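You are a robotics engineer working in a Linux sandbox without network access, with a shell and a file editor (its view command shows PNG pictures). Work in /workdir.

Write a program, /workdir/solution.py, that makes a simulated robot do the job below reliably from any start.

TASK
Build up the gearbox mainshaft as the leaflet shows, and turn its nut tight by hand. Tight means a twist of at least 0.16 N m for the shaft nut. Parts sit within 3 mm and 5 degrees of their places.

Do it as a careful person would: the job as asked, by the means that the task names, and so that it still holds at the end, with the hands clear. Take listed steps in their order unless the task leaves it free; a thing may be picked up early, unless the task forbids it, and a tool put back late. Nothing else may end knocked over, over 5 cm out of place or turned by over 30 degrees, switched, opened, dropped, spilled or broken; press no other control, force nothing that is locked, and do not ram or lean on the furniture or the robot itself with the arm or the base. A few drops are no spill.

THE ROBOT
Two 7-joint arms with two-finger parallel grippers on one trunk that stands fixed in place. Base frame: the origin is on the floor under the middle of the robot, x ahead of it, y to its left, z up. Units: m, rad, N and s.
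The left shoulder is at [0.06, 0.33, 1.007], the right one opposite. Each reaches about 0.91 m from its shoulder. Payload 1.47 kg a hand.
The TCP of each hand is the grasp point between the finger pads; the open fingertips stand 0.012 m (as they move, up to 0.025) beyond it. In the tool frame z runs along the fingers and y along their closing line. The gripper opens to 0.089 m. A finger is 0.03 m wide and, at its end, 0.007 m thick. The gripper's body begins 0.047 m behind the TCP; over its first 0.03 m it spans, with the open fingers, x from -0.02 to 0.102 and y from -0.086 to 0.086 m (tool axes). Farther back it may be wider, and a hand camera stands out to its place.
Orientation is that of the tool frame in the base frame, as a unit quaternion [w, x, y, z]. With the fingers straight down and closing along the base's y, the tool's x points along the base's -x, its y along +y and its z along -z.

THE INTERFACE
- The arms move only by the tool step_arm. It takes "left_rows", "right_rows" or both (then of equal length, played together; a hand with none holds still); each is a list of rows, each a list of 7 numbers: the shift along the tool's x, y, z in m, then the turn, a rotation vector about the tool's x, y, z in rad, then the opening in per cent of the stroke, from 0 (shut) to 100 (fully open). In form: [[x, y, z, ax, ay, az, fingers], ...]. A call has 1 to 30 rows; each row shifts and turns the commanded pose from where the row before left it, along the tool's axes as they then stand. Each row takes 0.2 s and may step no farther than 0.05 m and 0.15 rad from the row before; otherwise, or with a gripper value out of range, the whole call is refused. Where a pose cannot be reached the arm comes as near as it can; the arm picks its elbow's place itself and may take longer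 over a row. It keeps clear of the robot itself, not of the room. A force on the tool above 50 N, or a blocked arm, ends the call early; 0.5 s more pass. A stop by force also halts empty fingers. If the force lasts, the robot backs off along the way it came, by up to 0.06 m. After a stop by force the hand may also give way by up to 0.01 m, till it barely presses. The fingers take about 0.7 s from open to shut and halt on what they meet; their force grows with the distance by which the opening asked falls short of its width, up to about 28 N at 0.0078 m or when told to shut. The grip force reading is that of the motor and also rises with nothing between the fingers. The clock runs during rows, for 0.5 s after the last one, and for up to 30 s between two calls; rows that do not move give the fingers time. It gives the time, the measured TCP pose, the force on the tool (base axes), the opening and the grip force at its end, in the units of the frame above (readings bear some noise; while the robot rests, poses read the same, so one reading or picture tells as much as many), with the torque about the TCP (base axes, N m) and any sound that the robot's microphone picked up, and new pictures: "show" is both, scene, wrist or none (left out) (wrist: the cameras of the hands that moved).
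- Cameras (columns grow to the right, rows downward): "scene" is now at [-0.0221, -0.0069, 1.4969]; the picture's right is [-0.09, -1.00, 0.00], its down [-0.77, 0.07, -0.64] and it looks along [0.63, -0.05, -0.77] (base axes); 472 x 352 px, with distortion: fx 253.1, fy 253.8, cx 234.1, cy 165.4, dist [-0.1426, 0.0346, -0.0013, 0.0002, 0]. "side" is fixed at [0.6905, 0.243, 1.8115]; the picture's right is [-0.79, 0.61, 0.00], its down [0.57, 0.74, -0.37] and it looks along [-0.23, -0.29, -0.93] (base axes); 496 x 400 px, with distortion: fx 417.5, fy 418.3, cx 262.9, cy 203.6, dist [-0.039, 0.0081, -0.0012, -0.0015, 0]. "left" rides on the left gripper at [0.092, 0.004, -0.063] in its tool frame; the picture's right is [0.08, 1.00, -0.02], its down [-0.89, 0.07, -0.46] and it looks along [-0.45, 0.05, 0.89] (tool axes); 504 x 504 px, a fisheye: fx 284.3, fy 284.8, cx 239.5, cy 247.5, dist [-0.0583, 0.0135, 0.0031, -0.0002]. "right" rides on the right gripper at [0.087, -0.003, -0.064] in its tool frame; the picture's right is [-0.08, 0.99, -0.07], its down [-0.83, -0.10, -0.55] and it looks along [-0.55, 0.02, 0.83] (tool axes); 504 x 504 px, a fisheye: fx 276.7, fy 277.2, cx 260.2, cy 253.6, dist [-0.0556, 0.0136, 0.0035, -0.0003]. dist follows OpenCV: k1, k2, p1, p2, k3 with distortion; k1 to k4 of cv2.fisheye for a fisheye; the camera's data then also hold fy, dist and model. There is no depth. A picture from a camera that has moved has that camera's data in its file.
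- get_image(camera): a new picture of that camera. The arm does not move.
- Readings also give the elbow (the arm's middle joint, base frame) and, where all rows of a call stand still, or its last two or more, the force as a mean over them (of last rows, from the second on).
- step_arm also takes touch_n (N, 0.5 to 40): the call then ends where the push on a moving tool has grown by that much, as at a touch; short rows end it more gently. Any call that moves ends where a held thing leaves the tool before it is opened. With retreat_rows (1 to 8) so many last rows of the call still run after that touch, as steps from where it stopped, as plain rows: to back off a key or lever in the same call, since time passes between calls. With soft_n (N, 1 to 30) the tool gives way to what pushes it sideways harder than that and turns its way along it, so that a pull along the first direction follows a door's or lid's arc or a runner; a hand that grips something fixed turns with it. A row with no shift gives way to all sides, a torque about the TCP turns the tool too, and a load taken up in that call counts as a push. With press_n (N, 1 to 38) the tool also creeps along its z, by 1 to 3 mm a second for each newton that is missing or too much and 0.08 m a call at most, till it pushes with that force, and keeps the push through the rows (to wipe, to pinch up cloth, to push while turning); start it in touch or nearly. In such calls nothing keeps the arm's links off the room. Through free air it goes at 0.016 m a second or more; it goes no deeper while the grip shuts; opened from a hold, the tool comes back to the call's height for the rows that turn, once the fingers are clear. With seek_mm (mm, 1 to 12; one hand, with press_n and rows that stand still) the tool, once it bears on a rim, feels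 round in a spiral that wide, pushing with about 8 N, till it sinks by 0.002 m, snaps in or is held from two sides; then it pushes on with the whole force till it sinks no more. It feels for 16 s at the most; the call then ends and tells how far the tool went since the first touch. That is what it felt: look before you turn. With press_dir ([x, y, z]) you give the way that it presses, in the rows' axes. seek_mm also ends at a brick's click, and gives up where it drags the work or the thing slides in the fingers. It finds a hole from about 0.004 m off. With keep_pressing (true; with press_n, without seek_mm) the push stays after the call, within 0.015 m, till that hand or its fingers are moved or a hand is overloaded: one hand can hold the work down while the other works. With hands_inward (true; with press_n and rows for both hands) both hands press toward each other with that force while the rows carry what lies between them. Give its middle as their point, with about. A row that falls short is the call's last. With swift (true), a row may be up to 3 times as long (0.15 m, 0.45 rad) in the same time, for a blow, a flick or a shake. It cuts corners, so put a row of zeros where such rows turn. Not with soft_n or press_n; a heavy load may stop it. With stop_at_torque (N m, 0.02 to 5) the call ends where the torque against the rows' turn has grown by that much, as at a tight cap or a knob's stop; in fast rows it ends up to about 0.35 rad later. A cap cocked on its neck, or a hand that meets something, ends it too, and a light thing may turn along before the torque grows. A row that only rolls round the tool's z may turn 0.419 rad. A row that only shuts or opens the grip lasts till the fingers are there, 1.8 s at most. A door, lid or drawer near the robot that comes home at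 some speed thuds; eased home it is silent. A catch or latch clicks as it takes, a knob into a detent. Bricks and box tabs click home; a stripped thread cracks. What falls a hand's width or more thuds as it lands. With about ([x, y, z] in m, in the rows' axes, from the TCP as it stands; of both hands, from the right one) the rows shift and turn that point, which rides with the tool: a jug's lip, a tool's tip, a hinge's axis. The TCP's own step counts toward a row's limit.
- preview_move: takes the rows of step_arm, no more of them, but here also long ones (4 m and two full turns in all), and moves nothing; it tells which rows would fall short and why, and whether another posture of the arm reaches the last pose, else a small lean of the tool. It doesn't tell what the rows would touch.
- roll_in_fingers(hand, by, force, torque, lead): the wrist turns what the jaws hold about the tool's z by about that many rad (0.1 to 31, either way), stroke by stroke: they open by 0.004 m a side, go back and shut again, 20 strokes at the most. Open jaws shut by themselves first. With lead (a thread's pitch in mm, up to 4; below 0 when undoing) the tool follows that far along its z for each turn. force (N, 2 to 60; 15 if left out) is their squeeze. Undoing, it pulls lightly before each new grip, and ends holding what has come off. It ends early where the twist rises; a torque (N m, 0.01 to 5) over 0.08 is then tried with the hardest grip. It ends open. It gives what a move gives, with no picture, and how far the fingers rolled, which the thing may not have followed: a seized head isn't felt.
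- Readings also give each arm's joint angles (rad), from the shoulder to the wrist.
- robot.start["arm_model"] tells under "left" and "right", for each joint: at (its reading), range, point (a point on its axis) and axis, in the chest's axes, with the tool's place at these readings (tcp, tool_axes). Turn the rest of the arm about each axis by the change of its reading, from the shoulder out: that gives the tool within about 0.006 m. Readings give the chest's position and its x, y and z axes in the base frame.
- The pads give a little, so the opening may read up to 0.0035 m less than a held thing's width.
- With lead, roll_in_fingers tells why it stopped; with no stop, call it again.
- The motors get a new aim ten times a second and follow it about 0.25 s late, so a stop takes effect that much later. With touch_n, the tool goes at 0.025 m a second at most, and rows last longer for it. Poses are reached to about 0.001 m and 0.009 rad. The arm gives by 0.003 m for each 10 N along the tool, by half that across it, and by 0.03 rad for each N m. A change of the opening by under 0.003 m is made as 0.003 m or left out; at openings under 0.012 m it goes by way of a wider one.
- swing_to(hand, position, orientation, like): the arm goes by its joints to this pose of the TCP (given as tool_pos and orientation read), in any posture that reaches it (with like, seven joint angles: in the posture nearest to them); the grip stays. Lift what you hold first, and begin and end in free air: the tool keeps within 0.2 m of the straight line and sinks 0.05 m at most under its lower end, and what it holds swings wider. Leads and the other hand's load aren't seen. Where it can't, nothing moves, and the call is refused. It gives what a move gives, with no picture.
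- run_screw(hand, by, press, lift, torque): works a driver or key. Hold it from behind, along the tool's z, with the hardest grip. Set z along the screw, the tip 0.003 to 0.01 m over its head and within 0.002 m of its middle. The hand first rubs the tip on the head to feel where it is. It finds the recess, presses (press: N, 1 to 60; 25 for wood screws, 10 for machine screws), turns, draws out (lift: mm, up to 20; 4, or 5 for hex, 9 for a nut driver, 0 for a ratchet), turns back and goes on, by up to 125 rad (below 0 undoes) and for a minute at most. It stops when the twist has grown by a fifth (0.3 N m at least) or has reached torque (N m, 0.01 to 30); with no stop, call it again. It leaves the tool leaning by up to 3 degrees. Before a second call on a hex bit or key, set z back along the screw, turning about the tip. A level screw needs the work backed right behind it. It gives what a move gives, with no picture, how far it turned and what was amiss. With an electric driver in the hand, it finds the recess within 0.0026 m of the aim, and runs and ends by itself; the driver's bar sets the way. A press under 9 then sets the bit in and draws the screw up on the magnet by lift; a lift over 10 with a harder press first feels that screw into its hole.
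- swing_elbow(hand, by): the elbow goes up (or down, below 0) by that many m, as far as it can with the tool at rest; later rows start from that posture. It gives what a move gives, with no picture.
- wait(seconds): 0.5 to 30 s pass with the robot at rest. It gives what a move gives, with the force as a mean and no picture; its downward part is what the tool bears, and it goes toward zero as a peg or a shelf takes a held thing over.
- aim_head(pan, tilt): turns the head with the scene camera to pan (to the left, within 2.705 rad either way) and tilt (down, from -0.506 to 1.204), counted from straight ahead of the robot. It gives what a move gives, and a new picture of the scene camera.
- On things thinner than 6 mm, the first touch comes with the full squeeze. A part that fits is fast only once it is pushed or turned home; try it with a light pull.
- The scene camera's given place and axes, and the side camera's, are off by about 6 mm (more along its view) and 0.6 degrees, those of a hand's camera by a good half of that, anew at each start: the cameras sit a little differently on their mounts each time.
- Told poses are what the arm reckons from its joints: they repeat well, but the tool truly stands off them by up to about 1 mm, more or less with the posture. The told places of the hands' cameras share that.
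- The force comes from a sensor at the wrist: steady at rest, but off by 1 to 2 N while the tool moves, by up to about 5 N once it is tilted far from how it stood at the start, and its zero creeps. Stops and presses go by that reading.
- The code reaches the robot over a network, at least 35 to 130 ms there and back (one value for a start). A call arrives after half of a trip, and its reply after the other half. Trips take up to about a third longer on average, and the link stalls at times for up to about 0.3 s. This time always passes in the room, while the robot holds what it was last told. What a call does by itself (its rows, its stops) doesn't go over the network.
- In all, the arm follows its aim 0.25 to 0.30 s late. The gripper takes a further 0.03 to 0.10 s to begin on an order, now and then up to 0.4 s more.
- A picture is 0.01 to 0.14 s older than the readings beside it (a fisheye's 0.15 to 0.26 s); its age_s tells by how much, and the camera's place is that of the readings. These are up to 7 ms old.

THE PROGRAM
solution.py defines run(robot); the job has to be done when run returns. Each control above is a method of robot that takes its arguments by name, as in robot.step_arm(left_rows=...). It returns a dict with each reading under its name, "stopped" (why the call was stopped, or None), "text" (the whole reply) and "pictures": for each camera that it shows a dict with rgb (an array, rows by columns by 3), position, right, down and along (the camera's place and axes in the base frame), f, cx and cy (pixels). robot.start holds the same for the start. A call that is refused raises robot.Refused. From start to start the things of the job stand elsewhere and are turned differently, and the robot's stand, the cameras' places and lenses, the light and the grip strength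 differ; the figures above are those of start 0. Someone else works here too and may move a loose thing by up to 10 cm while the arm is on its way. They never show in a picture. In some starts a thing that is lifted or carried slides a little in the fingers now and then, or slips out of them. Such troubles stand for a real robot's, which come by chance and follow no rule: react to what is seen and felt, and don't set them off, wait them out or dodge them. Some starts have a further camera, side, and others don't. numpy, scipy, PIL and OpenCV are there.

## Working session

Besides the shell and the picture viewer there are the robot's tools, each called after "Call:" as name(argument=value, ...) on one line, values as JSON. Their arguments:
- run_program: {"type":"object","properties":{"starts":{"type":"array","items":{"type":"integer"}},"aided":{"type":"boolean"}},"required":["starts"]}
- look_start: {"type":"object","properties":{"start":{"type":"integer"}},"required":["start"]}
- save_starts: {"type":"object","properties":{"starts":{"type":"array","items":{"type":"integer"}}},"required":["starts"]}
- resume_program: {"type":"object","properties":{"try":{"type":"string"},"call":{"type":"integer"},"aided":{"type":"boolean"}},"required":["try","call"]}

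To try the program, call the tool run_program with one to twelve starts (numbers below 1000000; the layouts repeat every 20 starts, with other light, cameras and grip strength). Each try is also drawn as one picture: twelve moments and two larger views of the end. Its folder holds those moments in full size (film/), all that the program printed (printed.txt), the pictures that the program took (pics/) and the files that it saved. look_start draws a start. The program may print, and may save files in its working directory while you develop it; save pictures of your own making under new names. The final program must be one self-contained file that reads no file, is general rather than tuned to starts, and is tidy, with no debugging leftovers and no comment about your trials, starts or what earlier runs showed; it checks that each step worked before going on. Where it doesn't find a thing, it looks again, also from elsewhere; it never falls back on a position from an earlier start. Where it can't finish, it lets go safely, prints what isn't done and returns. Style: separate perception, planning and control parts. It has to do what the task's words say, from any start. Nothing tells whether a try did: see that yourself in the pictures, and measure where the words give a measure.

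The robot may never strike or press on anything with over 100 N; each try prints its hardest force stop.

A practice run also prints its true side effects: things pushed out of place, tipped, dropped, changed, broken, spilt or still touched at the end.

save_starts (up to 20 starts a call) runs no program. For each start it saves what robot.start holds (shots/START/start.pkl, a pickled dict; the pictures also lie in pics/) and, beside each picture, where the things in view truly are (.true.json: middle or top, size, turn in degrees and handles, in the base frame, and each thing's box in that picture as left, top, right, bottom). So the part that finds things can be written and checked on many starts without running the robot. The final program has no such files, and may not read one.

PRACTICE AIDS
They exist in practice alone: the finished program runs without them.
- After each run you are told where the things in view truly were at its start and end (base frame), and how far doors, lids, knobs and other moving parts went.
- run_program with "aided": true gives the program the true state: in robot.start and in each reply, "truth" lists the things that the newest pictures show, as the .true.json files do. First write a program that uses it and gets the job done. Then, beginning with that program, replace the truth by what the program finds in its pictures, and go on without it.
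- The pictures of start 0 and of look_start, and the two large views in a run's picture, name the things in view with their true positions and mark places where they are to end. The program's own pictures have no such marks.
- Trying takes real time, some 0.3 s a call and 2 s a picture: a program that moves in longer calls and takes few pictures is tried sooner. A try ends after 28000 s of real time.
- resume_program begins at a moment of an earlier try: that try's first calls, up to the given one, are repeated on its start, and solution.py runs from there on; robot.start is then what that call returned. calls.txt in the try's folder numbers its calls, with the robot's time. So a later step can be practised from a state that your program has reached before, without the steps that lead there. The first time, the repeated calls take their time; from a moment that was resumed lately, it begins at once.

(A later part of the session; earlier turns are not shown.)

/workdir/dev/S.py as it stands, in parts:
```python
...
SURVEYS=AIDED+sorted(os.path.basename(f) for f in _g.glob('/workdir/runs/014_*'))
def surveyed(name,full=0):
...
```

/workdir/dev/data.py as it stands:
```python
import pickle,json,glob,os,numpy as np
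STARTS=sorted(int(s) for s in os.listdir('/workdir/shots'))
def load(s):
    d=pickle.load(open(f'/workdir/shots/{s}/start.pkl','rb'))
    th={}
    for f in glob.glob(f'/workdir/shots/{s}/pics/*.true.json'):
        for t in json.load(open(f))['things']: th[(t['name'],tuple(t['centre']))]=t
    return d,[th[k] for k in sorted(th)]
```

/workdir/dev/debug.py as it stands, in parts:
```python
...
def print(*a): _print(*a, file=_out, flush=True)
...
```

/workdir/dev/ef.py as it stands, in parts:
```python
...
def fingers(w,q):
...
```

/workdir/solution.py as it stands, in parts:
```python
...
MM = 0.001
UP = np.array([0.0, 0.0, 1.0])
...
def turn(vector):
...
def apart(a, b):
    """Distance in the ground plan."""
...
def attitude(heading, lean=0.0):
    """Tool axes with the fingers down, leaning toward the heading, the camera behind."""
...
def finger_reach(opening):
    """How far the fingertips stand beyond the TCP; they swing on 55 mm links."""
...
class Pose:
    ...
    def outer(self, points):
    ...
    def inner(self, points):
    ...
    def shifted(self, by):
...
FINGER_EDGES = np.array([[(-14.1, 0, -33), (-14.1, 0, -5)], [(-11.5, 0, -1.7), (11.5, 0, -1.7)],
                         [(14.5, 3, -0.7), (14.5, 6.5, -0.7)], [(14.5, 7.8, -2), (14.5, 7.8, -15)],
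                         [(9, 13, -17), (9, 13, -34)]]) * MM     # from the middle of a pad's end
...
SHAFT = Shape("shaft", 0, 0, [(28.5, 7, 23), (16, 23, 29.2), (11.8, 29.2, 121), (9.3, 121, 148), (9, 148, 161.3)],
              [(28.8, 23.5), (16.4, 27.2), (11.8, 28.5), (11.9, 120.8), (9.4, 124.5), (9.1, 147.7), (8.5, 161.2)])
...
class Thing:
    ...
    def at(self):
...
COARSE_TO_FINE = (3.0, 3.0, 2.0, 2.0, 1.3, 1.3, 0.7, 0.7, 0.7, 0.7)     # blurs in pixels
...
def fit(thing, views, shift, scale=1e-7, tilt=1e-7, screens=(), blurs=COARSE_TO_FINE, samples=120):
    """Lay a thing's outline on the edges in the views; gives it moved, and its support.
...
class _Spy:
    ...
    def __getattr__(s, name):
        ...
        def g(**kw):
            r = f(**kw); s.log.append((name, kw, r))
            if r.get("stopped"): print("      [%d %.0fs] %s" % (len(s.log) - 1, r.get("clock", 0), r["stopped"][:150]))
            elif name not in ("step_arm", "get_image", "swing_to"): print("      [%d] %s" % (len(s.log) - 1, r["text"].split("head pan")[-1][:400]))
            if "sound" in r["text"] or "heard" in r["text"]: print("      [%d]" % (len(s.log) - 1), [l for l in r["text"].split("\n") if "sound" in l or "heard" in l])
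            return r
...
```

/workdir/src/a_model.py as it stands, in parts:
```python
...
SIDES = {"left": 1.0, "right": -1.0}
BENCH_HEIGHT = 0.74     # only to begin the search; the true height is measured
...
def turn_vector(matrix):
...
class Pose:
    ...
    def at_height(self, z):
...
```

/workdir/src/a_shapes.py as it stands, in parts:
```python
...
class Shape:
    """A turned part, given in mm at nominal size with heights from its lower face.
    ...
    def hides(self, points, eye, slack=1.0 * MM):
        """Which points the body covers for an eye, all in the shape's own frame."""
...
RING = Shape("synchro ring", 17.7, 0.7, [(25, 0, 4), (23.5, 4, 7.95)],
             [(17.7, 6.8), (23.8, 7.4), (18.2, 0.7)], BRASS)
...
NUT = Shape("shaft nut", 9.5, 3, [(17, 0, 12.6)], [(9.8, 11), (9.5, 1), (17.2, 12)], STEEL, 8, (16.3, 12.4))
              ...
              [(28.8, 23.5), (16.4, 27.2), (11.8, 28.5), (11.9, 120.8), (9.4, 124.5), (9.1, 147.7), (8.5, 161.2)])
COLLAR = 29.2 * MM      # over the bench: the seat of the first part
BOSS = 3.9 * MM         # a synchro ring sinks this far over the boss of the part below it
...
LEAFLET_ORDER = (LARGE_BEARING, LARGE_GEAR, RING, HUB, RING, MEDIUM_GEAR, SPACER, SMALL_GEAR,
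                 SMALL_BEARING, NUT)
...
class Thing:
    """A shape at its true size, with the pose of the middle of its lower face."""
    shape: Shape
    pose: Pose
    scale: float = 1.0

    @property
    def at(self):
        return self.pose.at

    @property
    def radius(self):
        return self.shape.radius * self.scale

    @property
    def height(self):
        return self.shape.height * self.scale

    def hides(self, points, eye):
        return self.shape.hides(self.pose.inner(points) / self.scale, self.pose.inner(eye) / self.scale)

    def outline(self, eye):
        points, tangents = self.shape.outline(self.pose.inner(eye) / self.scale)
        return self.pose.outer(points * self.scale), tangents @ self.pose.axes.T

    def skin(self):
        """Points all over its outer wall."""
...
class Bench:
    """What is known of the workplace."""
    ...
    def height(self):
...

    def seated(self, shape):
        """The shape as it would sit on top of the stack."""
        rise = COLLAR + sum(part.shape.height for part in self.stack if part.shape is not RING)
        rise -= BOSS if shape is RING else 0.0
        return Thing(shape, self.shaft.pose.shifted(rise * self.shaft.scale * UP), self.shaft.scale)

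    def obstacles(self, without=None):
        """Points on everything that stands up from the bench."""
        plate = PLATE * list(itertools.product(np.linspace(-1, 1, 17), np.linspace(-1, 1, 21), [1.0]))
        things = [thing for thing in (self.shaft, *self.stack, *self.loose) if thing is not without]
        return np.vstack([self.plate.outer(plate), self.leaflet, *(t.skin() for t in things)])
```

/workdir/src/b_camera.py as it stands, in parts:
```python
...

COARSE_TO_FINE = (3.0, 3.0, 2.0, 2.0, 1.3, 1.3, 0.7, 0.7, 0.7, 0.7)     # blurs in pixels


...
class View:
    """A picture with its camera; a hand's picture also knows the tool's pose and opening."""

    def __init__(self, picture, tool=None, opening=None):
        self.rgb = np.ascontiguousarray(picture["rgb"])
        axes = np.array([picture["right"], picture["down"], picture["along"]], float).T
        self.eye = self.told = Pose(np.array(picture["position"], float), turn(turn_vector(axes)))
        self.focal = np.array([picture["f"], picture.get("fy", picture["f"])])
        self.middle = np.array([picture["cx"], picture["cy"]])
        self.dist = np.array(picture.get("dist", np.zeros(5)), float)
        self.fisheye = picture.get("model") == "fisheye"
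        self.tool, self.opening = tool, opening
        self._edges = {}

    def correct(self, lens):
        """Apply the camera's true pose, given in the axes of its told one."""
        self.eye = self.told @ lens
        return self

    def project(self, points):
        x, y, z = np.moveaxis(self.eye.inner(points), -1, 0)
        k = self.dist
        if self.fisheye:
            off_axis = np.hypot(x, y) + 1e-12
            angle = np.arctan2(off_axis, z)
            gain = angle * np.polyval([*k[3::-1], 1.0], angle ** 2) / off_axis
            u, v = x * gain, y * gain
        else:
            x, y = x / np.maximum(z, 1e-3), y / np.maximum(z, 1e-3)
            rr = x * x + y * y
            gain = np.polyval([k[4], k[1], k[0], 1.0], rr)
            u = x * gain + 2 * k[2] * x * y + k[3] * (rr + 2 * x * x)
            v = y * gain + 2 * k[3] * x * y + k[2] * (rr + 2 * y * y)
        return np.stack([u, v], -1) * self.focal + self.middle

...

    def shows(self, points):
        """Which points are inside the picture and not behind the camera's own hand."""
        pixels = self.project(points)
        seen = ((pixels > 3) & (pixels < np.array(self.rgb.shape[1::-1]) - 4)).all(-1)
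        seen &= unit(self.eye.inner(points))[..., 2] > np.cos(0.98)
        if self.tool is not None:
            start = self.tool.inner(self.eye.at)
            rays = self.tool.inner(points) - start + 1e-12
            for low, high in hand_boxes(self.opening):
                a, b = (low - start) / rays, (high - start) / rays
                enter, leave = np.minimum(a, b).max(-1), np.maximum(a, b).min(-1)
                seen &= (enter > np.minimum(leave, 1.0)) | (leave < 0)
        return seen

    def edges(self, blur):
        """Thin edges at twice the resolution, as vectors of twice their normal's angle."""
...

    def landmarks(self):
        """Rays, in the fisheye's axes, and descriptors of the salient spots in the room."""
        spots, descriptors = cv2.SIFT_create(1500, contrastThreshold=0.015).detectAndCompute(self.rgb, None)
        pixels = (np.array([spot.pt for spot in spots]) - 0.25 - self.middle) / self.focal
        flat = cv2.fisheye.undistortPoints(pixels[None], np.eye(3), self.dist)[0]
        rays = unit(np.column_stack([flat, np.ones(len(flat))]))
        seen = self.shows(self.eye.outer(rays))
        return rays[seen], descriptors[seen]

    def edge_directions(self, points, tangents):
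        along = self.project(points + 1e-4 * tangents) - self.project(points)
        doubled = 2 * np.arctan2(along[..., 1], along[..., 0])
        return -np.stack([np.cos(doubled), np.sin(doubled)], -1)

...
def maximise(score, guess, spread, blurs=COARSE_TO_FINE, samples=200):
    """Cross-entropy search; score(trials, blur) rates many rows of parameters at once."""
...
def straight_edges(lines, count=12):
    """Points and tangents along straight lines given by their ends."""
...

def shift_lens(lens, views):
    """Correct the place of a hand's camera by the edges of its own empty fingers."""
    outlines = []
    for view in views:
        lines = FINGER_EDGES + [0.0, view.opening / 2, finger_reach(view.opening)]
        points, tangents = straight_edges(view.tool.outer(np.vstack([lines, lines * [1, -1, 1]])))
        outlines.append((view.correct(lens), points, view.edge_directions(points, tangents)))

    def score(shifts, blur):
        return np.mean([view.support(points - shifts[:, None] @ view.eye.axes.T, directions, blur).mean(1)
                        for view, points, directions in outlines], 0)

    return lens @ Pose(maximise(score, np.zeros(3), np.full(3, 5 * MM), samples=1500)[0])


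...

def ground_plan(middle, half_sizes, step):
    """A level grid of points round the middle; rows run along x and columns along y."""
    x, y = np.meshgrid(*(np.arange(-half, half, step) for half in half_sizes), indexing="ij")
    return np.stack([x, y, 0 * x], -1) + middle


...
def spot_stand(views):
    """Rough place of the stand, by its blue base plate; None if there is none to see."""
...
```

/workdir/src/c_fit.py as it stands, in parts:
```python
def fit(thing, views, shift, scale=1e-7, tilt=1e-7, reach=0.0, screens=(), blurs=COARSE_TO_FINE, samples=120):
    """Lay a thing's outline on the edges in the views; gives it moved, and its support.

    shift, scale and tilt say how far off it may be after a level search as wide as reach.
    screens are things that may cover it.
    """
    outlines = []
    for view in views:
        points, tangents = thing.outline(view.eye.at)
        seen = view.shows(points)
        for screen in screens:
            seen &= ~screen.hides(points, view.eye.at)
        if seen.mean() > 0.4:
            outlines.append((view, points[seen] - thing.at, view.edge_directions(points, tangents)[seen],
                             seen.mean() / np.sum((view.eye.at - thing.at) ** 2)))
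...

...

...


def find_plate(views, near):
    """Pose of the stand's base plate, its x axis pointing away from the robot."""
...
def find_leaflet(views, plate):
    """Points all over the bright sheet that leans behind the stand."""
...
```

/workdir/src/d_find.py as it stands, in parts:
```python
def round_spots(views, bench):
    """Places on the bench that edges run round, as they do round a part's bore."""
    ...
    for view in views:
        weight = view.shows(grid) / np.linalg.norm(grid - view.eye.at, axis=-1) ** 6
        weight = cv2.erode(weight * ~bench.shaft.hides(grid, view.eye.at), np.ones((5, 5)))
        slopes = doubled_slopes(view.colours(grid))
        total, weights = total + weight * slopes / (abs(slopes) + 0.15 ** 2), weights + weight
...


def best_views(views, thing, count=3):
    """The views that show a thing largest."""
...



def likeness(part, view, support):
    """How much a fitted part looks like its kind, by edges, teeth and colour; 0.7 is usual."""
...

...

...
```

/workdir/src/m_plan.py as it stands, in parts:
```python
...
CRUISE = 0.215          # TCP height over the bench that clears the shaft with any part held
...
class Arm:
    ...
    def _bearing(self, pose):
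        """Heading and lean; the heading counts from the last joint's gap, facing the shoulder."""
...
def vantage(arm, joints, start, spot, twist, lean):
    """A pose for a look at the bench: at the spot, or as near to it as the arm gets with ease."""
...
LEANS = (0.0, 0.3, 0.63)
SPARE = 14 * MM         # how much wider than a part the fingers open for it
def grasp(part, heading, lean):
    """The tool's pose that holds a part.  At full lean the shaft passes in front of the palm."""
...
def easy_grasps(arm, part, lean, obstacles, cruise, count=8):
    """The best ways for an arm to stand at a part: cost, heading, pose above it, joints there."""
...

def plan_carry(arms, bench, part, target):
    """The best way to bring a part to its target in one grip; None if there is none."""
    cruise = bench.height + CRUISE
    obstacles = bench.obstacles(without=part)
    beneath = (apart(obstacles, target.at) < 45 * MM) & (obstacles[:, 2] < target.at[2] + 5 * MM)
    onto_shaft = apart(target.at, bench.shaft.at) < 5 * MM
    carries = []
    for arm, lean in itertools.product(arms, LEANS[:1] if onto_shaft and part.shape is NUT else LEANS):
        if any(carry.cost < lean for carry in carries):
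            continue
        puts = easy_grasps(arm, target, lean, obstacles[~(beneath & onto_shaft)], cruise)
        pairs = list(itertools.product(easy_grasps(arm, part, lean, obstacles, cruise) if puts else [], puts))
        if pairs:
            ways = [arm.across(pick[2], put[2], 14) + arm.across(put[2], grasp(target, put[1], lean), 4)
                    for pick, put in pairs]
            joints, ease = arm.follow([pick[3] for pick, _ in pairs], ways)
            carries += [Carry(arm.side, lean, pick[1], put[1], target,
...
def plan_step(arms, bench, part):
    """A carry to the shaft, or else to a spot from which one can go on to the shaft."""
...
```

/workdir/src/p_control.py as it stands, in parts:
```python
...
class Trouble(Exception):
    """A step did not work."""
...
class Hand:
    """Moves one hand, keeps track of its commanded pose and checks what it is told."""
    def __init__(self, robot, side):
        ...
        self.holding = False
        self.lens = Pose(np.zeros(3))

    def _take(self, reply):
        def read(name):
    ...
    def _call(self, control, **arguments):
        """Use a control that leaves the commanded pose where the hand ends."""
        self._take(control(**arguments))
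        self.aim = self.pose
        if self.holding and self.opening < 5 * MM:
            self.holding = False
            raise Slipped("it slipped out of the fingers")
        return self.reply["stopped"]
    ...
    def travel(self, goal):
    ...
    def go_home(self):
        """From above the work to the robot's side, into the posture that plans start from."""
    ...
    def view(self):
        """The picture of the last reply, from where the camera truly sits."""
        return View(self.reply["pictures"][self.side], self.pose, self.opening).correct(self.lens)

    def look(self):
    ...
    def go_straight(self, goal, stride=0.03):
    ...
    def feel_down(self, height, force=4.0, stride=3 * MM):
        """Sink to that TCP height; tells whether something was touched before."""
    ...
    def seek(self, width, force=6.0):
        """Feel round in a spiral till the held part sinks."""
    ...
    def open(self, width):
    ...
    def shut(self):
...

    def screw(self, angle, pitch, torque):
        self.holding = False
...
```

```bash
cd /workdir/dev && cat > t27.py <<'E'
import re,glob,numpy as np
np.set_printoptions(precision=1,suppress=True)
for f in sorted(glob.glob('/workdir/runs/01[0-3]_*/out.txt')):
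    for blk in open(f).read().split('=====')[1:]:
        e={m[0]:(np.array(m[1].split(),float),m[2],m[3]) for m in re.findall(r'(shut|lifted|over) err \[(.*?)\] tilt (\d+).* w (\S+)',blk)}
        if 'SLIP' in blk: print(f[14:26],blk.split('\n')[0],'SLIP',[l[:110] for l in blk.split('\n') if 'stopped' in l])
        elif 'over' in e and (np.linalg.norm(e['over'][0]-e['shut'][0])>1.6 or int(e['over'][1])>0): print(f[14:26],blk.split('\n')[0],*[x for k in e for x in e[k]])
E
python t27.py; cat > t28.py <<'E'
from S import *
TIP=Shape('tip',0,0,[(11.8,100,121),(9.3,121,148),(9,148,161.3)],[(11.9, 120.8), (9.4, 124.5), (9.1, 147.7), (8.5, 161.2)])
for name in SURVEYS:
    o=[]
    for full in(0,1):
        L,VV,vs,b=surveyed(name,full);sh=b.shaft
        a,s=fit(Thing(SHAFT,sh.pose.at_height(BENCH_HEIGHT)),vs,[.004,.004,.007],0.02,blurs=(6,6,4,4)+COARSE_TO_FINE,samples=300)
        F=[fit(p,best_views(vs,p,6),[.001,.001,.002],0.01) for p in b.loose]
        o+=['z %.1f k %.1f s %.2f'%((a.at-sh.at)[2]*1e3,(a.scale-sh.scale)*100,s),'parts z %.1f k %.1f s %.2f |'%(np.median([f[0].at[2]-sh.at[2] for f in F])*1e3,np.median([f[0].scale-sh.scale for f in F])*100,np.mean([f[1] for f in F]))]
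    print(name[9:],*o,[np.degrees(turn_vector(VV[s][0].lens.axes)).round(1).tolist() for s in SIDES])
E
time python t28.py
```

```text
012_start2/o  synchro ring left 0.63 0.52 0.7 call 86 SLIP ['      [96 194s] stopped in row 6 (left hand): the held thing left the tool; the commanded pose is now the meas']
012_start2/o  synchro ring left 0.63 2.44 1.4 call 102 SLIP ['      [112 218s] stopped in row 6 (left hand): the held thing left the tool; the commanded pose is now the mea']
012_start2/o  small bearing left 0.0 0.17 0.17 call 284 [-0.  -0.  -0.1] 0 0.04 [-0.3  0.4  0.4] 0 0.04 [0.8 0.1 0.4] 1 0.04
013_start0/o  synchro ring right 0.63 -0.87 -0.17 call 159 SLIP ['      [169 286s] stopped in row 6 (right hand): the held thing left the tool; the commanded pose is now the me']
013_start0/o  small gear right 0.0 0.35 -0.17 call 253 [0.  0.5 0.1] 0 0.0437 [-0.3  1.1 -0.2] 0 0.0437 [ 0.2  0.4 -0.1] 1 0.0437
013_start0/o  shaft nut left 0.0 0.52 -0.17 call 302 [ 0.4 -0.5  0.5] 0 0.0335 [ 0.1 -0.6 -0.3] 0 0.0335 [-0.1 -0.5 -0.1] 1 0.0335
013_start0/o  shaft nut right 0.0 0.17 -0.17 call 326 SLIP ['      [336 543s] stopped in row 6 (right hand): the held thing left the tool; the commanded pose is now the me']
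013_start15/  medium gear left 0.3 0.52 -0.0 call 189 [-0.  -0.2 -0.2] 0 0.0568 [-0.4  0.   0.1] 0 0.0568 [-0.9 -0.5 -0.1] 1 0.0568
013_start15/  small bearing right 0.0 -0.35 -0.17 call 267 [-0.9 -0.  -0.2] 0 0.0411 [-1.5 -0.   0.6] 0 0.0411 [-1.9 -0.4  0.2] 1 0.0411
013_start16/  large bearing right 0.63 -1.75 -0.17 call 30 [ 0.  -0.1 -0.4] 0 0.0492 [-0.9 -0.7 -0.2] 0 0.0492 [-1.2 -1.2 -0.4] 0 0.0492
013_start16/  large gear right 0.63 -1.05 -0.52 call 64 [-0.   0.   0.2] 0 0.0747 [-0.1 -0.7 -0.4] 0 0.0747 [-0.1 -1.6 -1.5] 0 0.0747
013_start16/  small gear right 0.0 1.4 -1.22 call 247 [ 0.  -0.2  0.1] 0 0.0444 [-0.3  0.5 -1.2] 0 0.0444 [ 2.3 -1.1 -0.1] 0 0.0444
013_start16/  shaft nut right 0.0 0.17 -0.17 call 316 [-0.  -0.7  0.5] 0 0.0337 [-1.3 -1.2 -0.1] 0 0.0337 [-1.7 -0.9 -1.6] 0 0.0337
013_start18/  large bearing left 0.63 1.4 1.75 call 39 SLIP ['      [49 91s] stopped in row 5 (left hand): the held thing left the tool; the commanded pose is now the measu']
013_start18/  bronze spacer left 0.0 0.52 -0.17 call 241 SLIP ['      [253 397s] stopped in row 8 (left hand): the held thing left the tool; the commanded pose is now the mea']
013_start4/o  large bearing left 0.63 -1.92 0.52 call 29 [-0.9  0.1 -0.1] 0 0.0503 [-0.3 -0.5 -0.3] 0 0.0503 [ 1.1  0.6 -0.6] 0 0.0503
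013_start4/o  synchro ring left 0.63 -1.4 2.09 call 170 [0.2 0.9 0.2] 0 0.0508 [ 0.1  0.8 -0.2] 0 0.0508 [ 0.4 -0.6  0.7] 0 0.0508
013_start4/o  medium gear left 0.0 -2.44 1.4 call 197 [ 0.  -0.3 -0.6] 0 0.0559 [ 0.7 -0.1 -0.3] 0 0.0559 [ 1.7 -0.7 -0.3] 1 0.0559
013_start6/o  large bearing left 0.63 1.57 1.22 call 63 [ 0.6 -0.3 -0.2] 0 0.05 [ 0.7  0.5 -0.5] 0 0.05 [ 0.2  0.5 -0.3] 1 0.05
013_start6/o  synchro hub left 0.63 1.57 1.4 call 173 [-1.4  0.2 -0. ] 0 0.0564 [-0.7 -0.3 -0.5] 0 0.0564 [-1.4  0.3 -0.5] 1 0.0564
013_start6/o  bronze spacer right 0.3 -0.35 0.35 call 257 [ 0.3 -1.2  0.2] 0 0.0344 [ 0.6 -0.7  0.3] 0 0.0344 [-0.3 -1.1 -0.5] 1 0.0344
2 z -0.3 k 0.7 s 0.64 parts z -0.4 k 0.2 s 0.60 | z -2.0 k 1.5 s 0.52 parts z -1.3 k 0.5 s 0.52 | [[-0.1, -0.6, -0.1], [-0.0, 0.6, -0.2]]
0 z -0.3 k 0.4 s 0.56 parts z 0.6 k -0.5 s 0.55 | z 1.6 k -0.4 s 0.48 parts z 1.3 k -1.6 s 0.49 | [[-0.2, 0.4, -0.0], [-0.2, -0.2, -0.2]]
4 z -1.7 k 0.5 s 0.52 parts z -0.2 k -0.3 s 0.53 | z -1.4 k 0.2 s 0.56 parts z -0.0 k 0.1 s 0.54 | [[-0.2, -0.6, -0.0], [-0.1, -0.3, 0.2]]
6 z -1.1 k 0.6 s 0.56 parts z 0.0 k 0.0 s 0.53 | z -1.5 k 0.9 s 0.54 parts z -0.3 k 0.4 s 0.53 | [[0.0, -0.2, 0.2], [-0.0, 0.6, -0.2]]
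15 z -0.7 k 0.7 s 0.58 parts z 0.6 k -0.1 s 0.56 | z 1.5 k -0.4 s 0.53 parts z 1.1 k -0.7 s 0.54 | [[-0.1, 0.5, -0.2], [-0.4, 0.0, -0.1]]
16 z -1.1 k -0.1 s 0.46 parts z -0.9 k -1.2 s 0.45 | z -3.8 k 0.9 s 0.48 parts z -1.5 k -1.0 s 0.52 | [[-0.0, 0.2, -0.2], [0.3, -0.1, 0.8]]
18 z -1.3 k 0.8 s 0.60 parts z -0.1 k 0.4 s 0.55 | z -1.5 k 0.9 s 0.53 parts z -0.5 k -0.5 s 0.51 | [[-0.1, -0.4, -0.3], [0.1, 0.2, -0.4]]
101 z -1.4 k 0.8 s 0.36 parts z -1.3 k -0.1 s 0.43 | z -1.0 k 0.3 s 0.49 parts z -0.2 k -0.6 s 0.49 | [[-0.1, 0.1, 0.5], [-0.2, 0.2, -0.1]]
103 z -0.0 k 0.2 s 0.55 parts z 0.0 k -0.6 s 0.54 | z 0.1 k 0.3 s 0.57 parts z 0.1 k -0.5 s 0.55 | [[0.0, 0.1, 0.3], [0.1, 0.3, 0.1]]
105 z -1.2 k 0.6 s 0.59 parts z -0.6 k 0.6 s 0.59 | z 0.6 k 0.1 s 0.63 parts z -0.2 k 0.6 s 0.60 | [[-0.3, -0.2, 0.3], [0.3, -0.2, -0.4]]
107 z -0.9 k 0.1 s 0.53 parts z 0.2 k -0.9 s 0.57 | z 0.8 k -0.5 s 0.58 parts z 0.7 k -1.0 s 0.57 | [[-0.3, 0.4, -0.1], [0.1, -0.1, -0.5]]
108 z 1.1 k 0.1 s 0.55 parts z 0.1 k -0.5 s 0.52 | z -0.6 k 0.7 s 0.67 parts z -0.3 k 0.8 s 0.60 | [[0.3, -0.1, -0.4], [-0.1, 0.1, 0.0]]
109 z -2.4 k 1.7 s 0.57 parts z -1.0 k 0.3 s 0.52 | z -0.9 k 0.9 s 0.63 parts z -0.5 k 0.2 s 0.56 | [[-0.5, -0.1, -0.1], [0.1, 0.5, -0.4]]
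110 z -1.0 k 1.2 s 0.57 parts z -0.2 k 0.2 s 0.57 | z -0.4 k 0.8 s 0.60 parts z 0.2 k 0.8 s 0.61 | [[-0.2, -0.0, -0.4], [0.1, -0.2, -0.3]]
111 z -2.6 k 1.2 s 0.48 parts z -1.0 k 0.1 s 0.51 | z -0.3 k 0.4 s 0.50 parts z -0.4 k 0.0 s 0.52 | [[-0.1, -0.1, 0.0], [-0.3, 0.3, -0.8]]
112 z -0.5 k 0.1 s 0.58 parts z -0.9 k 0.1 s 0.54 | z -0.2 k -0.1 s 0.60 parts z -0.5 k -0.2 s 0.57 | [[-0.1, -0.4, -0.1], [-0.2, 0.1, -0.1]]
113 z -2.5 k 0.8 s 0.47 parts z -0.6 k -0.2 s 0.50 | z -0.8 k -0.1 s 0.53 parts z 0.0 k -0.9 s 0.51 | [[-0.4, 0.3, 0.0], [0.0, 0.4, -0.2]]
114 z -1.1 k 0.8 s 0.63 parts z -0.2 k -0.2 s 0.59 | z -2.4 k 1.5 s 0.53 parts z -1.2 k 0.4 s 0.53 | [[-0.4, -0.2, -0.4], [0.1, 1.1, -0.4]]
117 z -0.8 k 0.4 s 0.60 parts z -0.3 k -0.2 s 0.54 | z 0.2 k 0.1 s 0.59 parts z -0.1 k -0.8 s 0.54 | [[-0.3, 0.2, -0.1], [0.0, 0.4, -0.1]]
real	3m1.817s
user	3m12.448s
sys	0m2.642s
```

```bash
cd /workdir && grep -h -A1 -m3 "rolled\|screw " runs/013_start0/out.txt | cut -c1-700; python - <<'E'
import pickle
L=pickle.load(open('runs/013_start0/log.pkl','rb'))
for n,k,r in L:
    if n=='roll_in_fingers': print(k,r['text'][:330],'...',r['text'][-200:],r['right_wrist_torque'],r['right_contact_force'],'\n')
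print(set(r['stopped'].split(':')[1][:150] for n,k,r in L if r.get('stopped')))
E
cp src/b_camera.py dev/b_camera_with_sift.txt
```

```text
fingers rolled: 21.118
strokes: 7
    screw [-0.41 -0.74  2.52] [ 0.61  0.46 -0.3   1.58  0.14  1.12  2.73] {'stopped': None, 'clock': 641.0, 'head pan, tilt': [-0.086, 0.883], 'fingers rolled': 21.118, 'strokes': 7, 'pictures': {}}
    screwed err [ 1.39  0.24 -1.51] tilt 0 F [ 0.4   0.32 -0.3 ] w 0.0503
--
    screw [ 0.09 -0.34  2.02] [ 0.28  0.46  0.11  1.57 -0.06  1.12  0.22] {'stopped': 'the twist at the wrist rose to the torque asked for', 'clock': 676.0, 'head pan, tilt': [-0.086, 0.883], 'fingers rolled': 3.386, 'strokes': 4, 'pictures': {}}
    screwed err [-0.26 -0.35 -1.01] tilt 0 F [-0.15 -0.28 -0.3 ] w 0.0503
{'hand': 'right', 'by': 31, 'lead': 1.5, 'torque': 0.25} clock: 641.0
left_tool_pos: [0.3407, 0.5502, 1.0601]
left_orientation: [0.001, -0.605, 0.797, 0.0]
left_contact_force: [0.4, 0.3, -0.3]
left_mean force: [0.47, 0.16, -0.28]
left_wrist_torque: [-0.05, 0.05, -0.01]
left_grip_width: 0.0476
left_gripper_force: 0.1
left_joint angles: [-0.628, -0.417, -0.028, 2.18, -0.014, 1.377, -2.4 ... t_elbow: [0.213, -0.2419, 1.247]
chest position: [0.0, -0.0001, 1.007]
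chest axes: [[1.0, 0.0, 0.0], [0.0, 1.0, 0.0], [0.0, 0.0, 1.0]]
head pan, tilt: [-0.086, 0.883]
fingers rolled: 21.118
strokes: 7 [-0.07, -0.02, 0.02] [0.1, 0.5, -0.2] 

{'hand': 'right', 'by': 31, 'lead': 1.5, 'torque': 0.25} clock: 676.0
left_tool_pos: [0.3407, 0.5502, 1.0601]
left_orientation: [0.001, -0.605, 0.797, 0.0]
left_contact_force: [0.5, 0.1, -0.4]
left_mean force: [0.55, 0.1, -0.38]
left_wrist_torque: [-0.02, 0.07, -0.01]
left_grip_width: 0.0476
left_gripper_force: 0.0
left_joint angles: [-0.628, -0.417, -0.028, 2.18, -0.014, 1.377, -2.49 ... 01, 1.007]
chest axes: [[1.0, 0.0, 0.0], [0.0, 1.0, 0.0], [0.0, 0.0, 1.0]]
head pan, tilt: [-0.086, 0.883]
fingers rolled: 3.386
strokes: 4
stopped: the twist at the wrist rose to the torque asked for [-0.06, -0.03, 0.02] [0.0, 0.4, -0.2] 

{'hand': 'right', 'by': 31, 'lead': 1.5, 'torque': 0.25} clock: 688.9
left_tool_pos: [0.3407, 0.5502, 1.0601]
left_orientation: [0.001, -0.605, 0.797, 0.0]
left_contact_force: [0.6, 0.0, -0.3]
left_mean force: [0.57, 0.05, -0.37]
left_wrist_torque: [-0.01, 0.07, -0.01]
left_grip_width: 0.0476
left_gripper_force: 0.0
left_joint angles: [-0.628, -0.417, -0.028, 2.18, -0.014, 1.377, -2.4 ... 01, 1.007]
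chest axes: [[1.0, 0.0, 0.0], [0.0, 1.0, 0.0], [0.0, 0.0, 1.0]]
head pan, tilt: [-0.086, 0.883]
fingers rolled: 0.017
strokes: 2
stopped: the twist at the wrist rose to the torque asked for [-0.09, -0.02, 0.02] [0.1, 0.6, -0.2] 
Traceback (most recent call last):
  File "<stdin>", line 5, in <module>
  File "<stdin>", line 5, in <genexpr>
IndexError: list index out of range
```

```bash
cd /workdir && python - <<'E'
p='src/b_camera.py';s=open(p).read()
a=s.index('    def landmarks');b=s.index('    def edge_directions');s=s[:a]+s[b:]
a=s.index('def shift_lens');b=s.index('def ground_plan')
s=s[:a]+'''def lens_error(view):
    """How far a hand's camera sits off its told place, in its own axes, by its empty fingers."""
    lines = FINGER_EDGES + [0.0, view.opening / 2, finger_reach(view.opening)]
    points, tangents = straight_edges(view.tool.outer(np.vstack([lines, lines * [1, -1, 1]])))
    directions = view.edge_directions(points, tangents)

    def score(shifts, blur):
        return view.support(points - shifts[:, None] @ view.eye.axes.T, directions, blur).mean(1)

    return maximise(score, np.zeros(3), np.full(3, 5 * MM), samples=1500)[0]


'''+s[b:]
a=s.index('    def correct');b=s.index('    def project');s=s[:a]+s[b:]
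s=s.replace("def __init__(self, picture, tool=None, opening=None):","def __init__(self, picture, tool=None, opening=None, lens=(0.0, 0.0, 0.0)):")
s=s.replace('''self.eye = self.told = Pose(np.array(picture["position"], float), turn(turn_vector(axes)))''','''self.eye = Pose(picture["position"] + axes @ lens, turn(turn_vector(axes)))''')
open(p,'w').write(s)

p='src/a_shapes.py';s=open(p).read()
s=s.replace('''COLLAR =''','''SHAFT_END = Shape("shaft end", 0, 0, [(11.8, 100, 121), *SHAFT.drums[3:] / MM], SHAFT.rims[3:] / MM)
COLLAR =''')
s=s.replace('''PLATE =''','''THREAD = 6.3 * MM       # the nut meets its thread this far over its seat
PITCH = 1.5 * MM
PLATE =''')
s=s.replace('''    def seated(self''','''    @property
    def built(self):
        return [self.shaft, *self.stack]

    @property
    def wanted(self):
        """The shapes that have yet to go on, in their order."""
        return LEAFLET_ORDER[len(self.stack):]

    def on_shaft(self, part):
        return apart(part.at, self.shaft.at) < 8 * MM

    def seated(self''').replace("(self.shaft, *self.stack, *self.loose)","self.built + self.loose")
open(p,'w').write(s)

p='src/d_find.py';s=open(p).read()
s=s.replace('''        weight = view.shows(grid) / np.linalg.norm(grid - view.eye.at, axis=-1) ** 6
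        weight = cv2.erode(weight * ~bench.shaft.hides(grid, view.eye.at), np.ones((5, 5)))
''','''        weight = view.shows(grid, bench.built) / np.linalg.norm(grid - view.eye.at, axis=-1) ** 6
        weight = cv2.erode(weight, np.ones((5, 5)))
''')
a=s.index('def best_views');b=s.index('def likeness')
s=s[:a]+s[b:]+'''def identify(guess, views, bench):
    """The part fitted near its guessed place in the two best views, and its likeness there."""
    def size(view):
        return view.shows(guess.skin(), bench.built).mean() ** 2 / np.linalg.norm(view.eye.at - guess.at)

    ratings = []
    for view in sorted(views, key=size)[-2:]:
        part, support = fit(guess, [view], (MM, MM, 0), reach=18 * MM, screens=bench.built, blurs=FINE, samples=60)
        ratings.append((likeness(part, view, support), size(view) ** 2 + 1e-9))
    rating, weight = np.transpose(ratings)
    return part, np.average(rating, weights=weight)


def find_loose(views, bench):
    """The wanted parts that lie on the bench."""
    table = [[identify(Thing(shape, spot, bench.shaft.scale), views, bench) for shape in bench.wanted]
             for spot in round_spots(views, bench)]
    ratings = np.array([[rating for _, rating in row] for row in table]).reshape(-1, len(bench.wanted))
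    pairs = zip(*linear_sum_assignment(np.maximum(ratings, ALIKE), maximize=True))
    return [table[spot][shape][0] for spot, shape in pairs if ratings[spot, shape] > ALIKE]


def find_threaded(views, bench):
    """The next part, if it sits anywhere on the shaft."""
    seat = bench.seated(bench.wanted[0])
    rises = np.arange(0.0, bench.height + bench.shaft.height - seat.at[2], 5 * MM)
    part, support = max((fit(replace(seat, pose=seat.pose.shifted(rise * UP)), views, (MM, MM, 2 * MM), tilt=0.03,
                             screens=bench.built) for rise in rises), key=lambda fitted: fitted[1])
    print("    threaded?", (part.at - seat.at) * 1e3, support, [round(likeness(part, view, support), 2) for view in views])  #D
    return [part] if max(likeness(part, view, support) for view in views) > ALIKE else []


def find_bench(views, near):
    """The stand, the leaflet, the bench's height and the parts' size; None if unclear."""
    plate = find_plate(views, near)
    if plate is None:
        return None
    shaft, support = fit(Thing(SHAFT, Pose(plate.at).at_height(BENCH_HEIGHT)), views, np.array([4, 4, 7]) * MM,
                         scale=0.02, blurs=(6, 6, 4, 4) + COARSE_TO_FINE, samples=300)
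    plate = Pose(shaft.at, plate.axes)
    bench = Bench(plate, find_leaflet(views, plate), shaft)
    heights = [fit(part, views, (MM, MM, 2 * MM))[0].at[2] for part in find_loose(views, bench)]
    print("bench", shaft.at * 1e3, shaft.scale, support, np.array(heights) * 1e3)  #D
    if support < 0.2 or len(heights) < 3:
        return None
    shaft = fit(replace(shaft, pose=shaft.pose.at_height(np.median(heights))), views, (MM, MM, 0), scale=0.01)[0]
    return Bench(Pose(shaft.at, plate.axes), bench.leaflet, shaft)


def shaft_offset(views, bench):
    """How far off its known place one hand sees the shaft's end; each arm errs a little."""
    return fit(replace(bench.shaft, shape=SHAFT_END), views, np.full(3, 1.5 * MM))[0].at - bench.shaft.at


'''
open(p,'w').write(s)

p='src/b_camera.py';s=open(p).read()
s=s.replace('''COARSE_TO_FINE = (3.0, 3.0, 2.0, 2.0, 1.3, 1.3, 0.7, 0.7, 0.7, 0.7)     # blurs in pixels
''','''FINE = (1.3, 1.3, 0.7, 0.7)     # blurs in pixels
COARSE_TO_FINE = (3.0, 3.0, 2.0, 2.0, *FINE, 0.7, 0.7)
ALIKE = 0.35                    # least likeness at which a part counts as found
''')
s=s.replace('''    def shows(self, points):
        """Which points are inside the picture and not behind the camera's own hand."""
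''','''    def shows(self, points, screens=()):
        """Which points are inside the picture, and behind neither a screen nor the own hand."""
''').replace('''| (leave < 0)
''','''| (leave < 0)
        for screen in screens:
            seen[seen] = ~screen.hides(points[seen], self.eye.at)
''')
open(p,'w').write(s)
p='src/c_fit.py';s=open(p).read()
s=s.replace('''        seen = view.shows(points)
        for screen in screens:
            seen &= ~screen.hides(points, view.eye.at)
''','''        seen = view.shows(points, screens)
''').replace("seen.mean() > 0.4","seen.mean() > 0.25")
open(p,'w').write(s)

p='src/m_plan.py';s=open(p).read()
a=s.index('def plan_carry');b=s.index('        if pairs:')
s=s[:a]+'''def plan_carry(arms, bench, part, target):
    """The best way to bring a part to its target in one grip; None if there is none."""
    cruise = bench.height + CRUISE
    obstacles = bench.obstacles(without=part)
    onto_shaft = bench.on_shaft(target)
    beneath = (apart(obstacles, target.at) < 45 * MM) & (obstacles[:, 2] < target.at[2] + 5 * MM)
    carries = []
    for lean, arm in itertools.product(LEANS[:1] if onto_shaft and part.shape is NUT else LEANS, arms):
        if any(carry.cost < lean for carry in carries):
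            break
        puts = easy_grasps(arm, target, lean, obstacles[~(beneath & onto_shaft)], cruise)
        if bench.on_shaft(part) or not puts:
            pairs = list(zip(puts, puts))
        else:
            pairs = list(itertools.product(easy_grasps(arm, part, lean, obstacles, cruise), puts))
'''+s[b:]
open(p,'w').write(s)

p='src/p_control.py';s=open(p).read()
s=s.replace('''        self.lens = Pose(np.zeros(3))
''','''        self.lens = lens_error(View(robot.start["pictures"][side], self.pose, self.opening))
''').replace("self.opening).correct(self.lens)","self.opening, self.lens)")
s=s.replace('''        self._take(control(**arguments))
''','''        try:
            self._take(control(**arguments))
        except self.robot.Refused as refusal:
            return f"refused: {refusal}"
''')
a=s.index('    def screw')
s=s[:a]+'''    def screw(self, angle, torque):
        """Roll the nut in the fingers; gives how far, and whether that torque stopped it."""
        self.holding = False
        stopped = self._call(self.robot.roll_in_fingers, hand=self.side, by=angle,
                             lead=float(np.copysign(PITCH / MM, angle)), torque=torque)
        self.asked_opening = self.opening
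        return self.reply.get("fingers rolled", 0.0), "rose to the torque" in (stopped or "")


'''
open(p,'w').write(s)
E
cat > src/x_job.py <<'E'
# ======================================================================================
# The job
# ======================================================================================

TIGHT = 0.26            # N m, with a margin over the 0.16 that count as tight
ATTEMPTS = 8            # carries that one part may take
OVER_BENCH = ((0.05, 0.40, 0.5, 0.0), (-0.08, 0.36, 0.5, 0.0), (-0.06, 0.20, 0.5, 0.0))
OVER_SHAFT = ((0.0, 0.0, 0.5, 0.45), (0.0, 0.0, 1.2, 0.2), (0.0, 0.0, 1.9, 0.0))
ELSEWHERE = ((-0.05, 0.50, 1.2, 0.0), (0.10, 0.36, 1.9, 0.0), (-0.14, 0.25, 1.5, 0.0), (-0.14, 0.05, 1.2, 0.0))


class Job:
    def __init__(self, robot):
        self.robot = robot
        self.hands = {side: Hand(robot, side) for side in SIDES}
        self.bench = None
        self.offsets = {}

    @property
    def cruise(self):
        return self.bench.height + CRUISE

    def tour(self, plate, stations):
        """Each hand's pictures from the stations: (x, y) from the stand, twist and lean."""
        views = {side: [] for side in SIDES}
        for side, hand in self.hands.items():
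            for x, y, twist, lean in stations:
                spot = plate.outer([x, y * SIDES[side], CRUISE])
                hand.travel(vantage(hand.arm, hand.joints, hand.aim, spot, twist, lean))
                views[side].append(hand.look())
            hand.go_home()
        return views

    def explore(self):
        """Find the stand, measure it and find the parts."""
        views = [View(self.robot.start["pictures"]["scene"]), *(hand.view() for hand in self.hands.values())]
        for hand in self.hands.values():
            hand.go_home()
        for pan in (0.0, 0.4, -0.4, 0.0):
            near = spot_stand(views)
            plate = None if near is None else find_plate(views, near)
            if plate:
                seen = self.tour(plate.at_height(BENCH_HEIGHT), OVER_BENCH + OVER_SHAFT)
                views = sum(seen.values(), [])
                self.bench = find_bench(views, plate.at)
            if self.bench:
                self.offsets = {side: shaft_offset(seen[side][-len(OVER_SHAFT):], self.bench) for side in SIDES}
                self.bench.loose = find_loose(views, self.bench)
                print("shaft", self.bench.shaft.at * 1e3, self.bench.shaft.scale, {s: o * 1e3 for s, o in self.offsets.items()}, len(self.bench.loose))  #D
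                if len(self.bench.loose) < len(LEAFLET_ORDER):
                    self.take_stock()
                return
            views.append(View(self.robot.aim_head(pan=pan, tilt=0.9)["pictures"]["scene"]))
        raise Trouble("the stand was not found")

    def take_stock(self):
        """Find the wanted parts anew, from more places if one is missing."""
        bench = self.bench
        views = sum(self.tour(bench.plate, OVER_BENCH + OVER_SHAFT).values(), [])
        bench.loose = find_loose(views, bench)
        if [part.shape for part in bench.loose].count(bench.wanted[0]) < bench.wanted.count(bench.wanted[0]):
            bench.loose += find_threaded([view for view in views if apart(view.tool.at, bench.shaft.at) < 0.1], bench)
        if len(bench.loose) < len(bench.wanted):
            views += sum(self.tour(bench.plate, ELSEWHERE).values(), [])
            bench.loose = find_loose(views, bench) + list(filter(bench.on_shaft, bench.loose))
        print("stock", len(bench.loose), "of", len(bench.wanted))  #D

    def choose(self):
        """The next part and how to carry it; one that is on the shaft already goes first."""
        bench, arms = self.bench, [hand.arm for hand in self.hands.values()]
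        parts = [part for part in bench.loose if part.shape is bench.wanted[0]]
        plans = [(part, plan_step(arms, bench, part)) for part in list(filter(bench.on_shaft, parts)) or parts]
        plans = [(part, carry) for part, carry in plans if carry]
        if not plans:
            raise Trouble("it is out of reach" if parts else "it was not found")
        return min(plans, key=lambda plan: plan[1].cost)

    def pick(self, hand, part, carry):
        """Close in on a part with looks on the way and grip it; gives it as it is held."""
        hand.asked_opening = 2 * part.radius + SPARE
        hand.travel(grasp(part, carry.pick_heading, carry.lean).at_height(self.cruise))
        views = []
        for rise, reach in ((0.09, 9 * MM), (0.035, 0.0)):
            hand.go_straight(grasp(part, carry.pick_heading, carry.lean).shifted(rise * UP))
            views.append(hand.look())
            old = part  #D
            part = fit(part, views, (MM, MM, 0.0 if reach else 0.7 * MM), reach=reach, screens=self.bench.built)[0]
            rating = identify(part, views[-1:], self.bench)
            report("near", hand, part, (part.at - old.at) * 1e3, "like", rating[1], apart(rating[0].at, part.at) * 1e3)  #D
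            if rating[1] < 0.2 or apart(rating[0].at, part.at) > 6 * MM:
                raise Trouble("it is no longer where it was")
        tool = grasp(part, carry.pick_heading, carry.lean)
        hand.go_straight(tool.at_height(hand.aim.at[2]))
        hand.feel_down(tool.at[2], stride=5 * MM)
        if hand.pose.at[2] > tool.at[2] + 3 * MM:
            raise Trouble("the fingers met something")
        hand.shut()
        report("shut", hand, part, "w", (hand.opening - 2 * part.radius) * 1e3, inhand(hand, part))  #D
        if abs(hand.opening - 2 * part.radius) > 3 * MM:
            hand.open(2 * part.radius + SPARE)
            raise Trouble("the fingers did not close on it")
        return replace(part, pose=Pose(hand.pose.inner(part.at) * [1, 0, 1], hand.pose.axes.T))

    def thread(self, hand, height, always_seek):
        """Lower the held part along the shaft till it rests with the TCP at that height."""
        hanging, sought = hand.force, False
        for _ in range(16):
            before = hand.pose.at[2]
            if not hand.feel_down(height - 4 * MM):
                raise Trouble("it met no seat")
            gap, push = hand.pose.at[2] - height, hand.force - hanging
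            print("      gap %.1f" % (gap * 1e3), "F", push)  #D
            if gap < (2.5 * MM if sought else 1.5 * MM) and (sought or not always_seek):
                return
            sought = gap < 1.5 * MM or before - hand.pose.at[2] < MM
            if sought:
                hand.seek(4 * MM)
                print("      seek %.1f" % ((hand.pose.at[2] - height) * 1e3), "F", hand.force - hanging)  #D
            elif np.linalg.norm(push[:2]) > 1.0:
                hand.go_straight(hand.aim.shifted(push * [1, 1, 0] * 0.17 * MM))
        raise Trouble("it jammed on the shaft")

    def tighten(self, hand):
        """Run the nut down its thread till the full twist turns it no more."""
        for _ in range(6):
            rolled, resisted = hand.screw(31.0, TIGHT)
            if resisted and rolled < 0.3:
                return
        raise Trouble("it did not get tight")

    def put_on(self, hand, held, carry):
        """Bring the held part over the shaft, seat it, let go and see that it sits."""
        bench, seat = self.bench, carry.target
        axes = attitude(carry.put_heading, carry.lean)
        tool = Pose(seat.at + self.offsets[hand.side] - axes @ held.at, axes)
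        if not bench.on_shaft(hand.pose @ held.pose):
            hand.go_straight(hand.aim.at_height(self.cruise))
            hand.travel(tool.at_height(self.cruise))
            hand.go_straight(tool.shifted((bench.height + bench.shaft.height + 6 * MM - seat.at[2]) * UP), 0.015)
            part = replace(held, pose=hand.pose @ held.pose)  #D
            report("over", hand, part, inhand(hand, part), "shaft", overshaft(hand, part, bench, self.offsets[hand.side]))  #D
        self.thread(hand, tool.at[2] + (THREAD if seat.shape is NUT else 0.0), always_seek=seat.shape is RING)
        print("    end", (hand.pose.at - tool.at) @ turn(carry.put_heading * UP) * 1e3)  #D
        if seat.shape is NUT:
            self.tighten(hand)
        hand.open(2 * seat.radius + SPARE)
        hand.go_straight(hand.aim.shifted(0.035 * UP))
        expected = replace(seat, pose=seat.pose.shifted(self.offsets[hand.side]))
        view = hand.look()
        part, support = fit(expected, [view], (0.0, 0.0, 2 * MM), tilt=0.03, screens=bench.built)
        report("seat", hand, seat, (part.at - expected.at) * 1e3, "tilt", np.degrees(np.arccos(part.pose.axes[2, 2])), support, likeness(part, view, support))  #D
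        bench.stack.append(seat)

    def lay_down(self, hand, held, spot, heading, lean):
        axes = attitude(heading, lean)
        tool = Pose(spot.at - axes @ held.at, axes)
        hand.go_straight(hand.aim.at_height(self.cruise), 0.015)
        hand.travel(tool.at_height(self.cruise))
        hand.go_straight(tool.shifted(0.04 * UP))
        hand.feel_down(tool.at[2] - 3 * MM)
        hand.open(2 * held.radius + SPARE)

    def withdraw(self, hand):
        if hand.aim.at[2] < self.cruise:
            hand.go_straight(hand.aim.at_height(self.cruise))
        hand.go_home()

    def advance(self):
        """One carry: the next part goes onto the shaft, or to a spot on its way there."""
        part, carry = self.choose()
        hand = self.hands[carry.side]
        print("=====", part.shape.name, carry.side, carry.lean, round(carry.pick_heading, 2), round(carry.put_heading, 2), "cost %.2f" % carry.cost, "" if self.bench.on_shaft(carry.target) else "RELAY", "call", len(SPY.log))  #D
        try:
            held = self.pick(hand, part, carry)
            self.bench.loose.remove(part)
            if self.bench.on_shaft(carry.target):
                self.put_on(hand, held, carry)
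            else:
                self.lay_down(hand, held, carry.target, carry.put_heading, carry.lean)
                self.bench.loose.append(carry.target)
        except Trouble:
            if hand.holding and not self.bench.on_shaft(part):
                self.lay_down(hand, held, part, carry.pick_heading, carry.lean)
            hand.open(2 * part.radius + SPARE)
            raise
        finally:
            self.withdraw(hand)

    def build(self):
        self.explore()
        for count, shape in enumerate(LEAFLET_ORDER, 1):
            for _ in range(ATTEMPTS):
                try:
                    self.advance()
                except Trouble as trouble:
                    print(f"{shape.name}: {trouble}; looking again")
                    self.take_stock()
                if len(self.bench.stack) == count:
                    break
            else:
                raise Trouble(f"the {shape.name} could not be fitted")


def run(robot):
    job = Job(robot)
    try:
        job.build()
        print("The mainshaft is built up and its nut is tight.")
    except Trouble as trouble:
        wanted = job.bench.wanted if job.bench else LEAFLET_ORDER
        print(f"Stopped: {trouble}. Not done: {', '.join(shape.name for shape in wanted)}.")
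E
cat > dev/debug.py <<'E'


# ---- practice wrapper
import pickle as _pk, traceback as _tb, time as _tm
class _Spy:
    def __init__(s, robot):
        s._r = robot; s.start = robot.start; s.Refused = robot.Refused; s.log = [("start", {}, robot.start)]
    def __getattr__(s, name):
        f = getattr(s._r, name)
        def g(**kw):
            r = f(**kw); s.log.append((name, kw, r))
            if r.get("stopped") and "as much as was asked" not in r["stopped"]: print("      [%d %.0fs] %s" % (len(s.log) - 1, r.get("clock", 0), r["stopped"][:110]), r.get("fingers rolled", ""))
            elif "fingers rolled" in r: print("      [%d] rolled" % (len(s.log) - 1), r["fingers rolled"])
            if "sound" in r["text"] or "heard" in r["text"]: print("      [%d]" % (len(s.log) - 1), [l for l in r["text"].split("\n") if "sound" in l or "heard" in l])
            return r
        return g
_run = run
_out = open("out.txt", "w"); _print = print
def print(*a):
    _print(*[round(float(x), 2) if isinstance(x, (float, np.floating)) else x for x in a], file=_out, flush=True)
    if isinstance(a[0], str) and ("looking again" in a[0] or a[0].startswith(("Stopped", "The main"))): _print(*a)
np.set_printoptions(precision=1, suppress=True, linewidth=170)
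def _H(hand): return turn(hand.arm._bearing(hand.pose)[0] * UP)
def report(tag, hand, part, *more):
    e = part.pose.outer(part.height / 2 * UP)
    t = min([t for t in hand.reply.get("truth") or [] if t["name"] == part.shape.name], key=lambda t: np.linalg.norm(t["centre"] - e), default=None)
    print("    %s[%d]" % (tag, len(SPY.log) - 1), *(["TRUE", (t["centre"] - e) @ _H(hand) * 1e3, t["tilt"], "|"] if t else []), *more)
def inhand(hand, part):
    v = hand.look(); a, s = fit(part, [v], np.full(3, 1.5 * MM), tilt=0.03)
    return "inhand %s %s %.2f" % ((a.at - part.at) @ _H(hand) * 1e3, np.degrees(turn_vector(a.pose.axes @ part.pose.axes.T) @ _H(hand))[:2], s)
def overshaft(hand, part, bench, off):
    sh = replace(bench.shaft, shape=SHAFT_END, pose=bench.shaft.pose.shifted(off)); a, s = fit(sh, [hand.view()], (MM, MM, 0), screens=[part, *bench.stack])
    return "%s %.2f" % ((a.at - sh.at) @ _H(hand) * 1e3, s)
def run(robot):
    global SPY
    SPY = _Spy(robot)
    try: _run(SPY)
    except Exception: _print(_tb.format_exc()[-900:])
    print("calls", len(SPY.log), "clock", [l[2]["clock"] for l in SPY.log if "clock" in l[2]][-1], "cpu", round(_tm.process_time()))
    _pk.dump(SPY.log, open("log.pkl", "wb"))
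E
cat > build.sh <<'E'
#!/bin/bash
# usage: build.sh [extra files]  (with extras: a practice build that keeps the #D lines)
cd /workdir
if [ $# -gt 0 ]; then cat src/[a-y]*.py "$@" > solution.py; else cat src/[a-y]*.py | grep -v '#D$' > solution.py; fi
python -c "import ast;ast.parse(open('solution.py').read())"
E
./build.sh dev/debug.py; python -m pyflakes solution.py
```

```text
python3.13: No module named pyflakes
```

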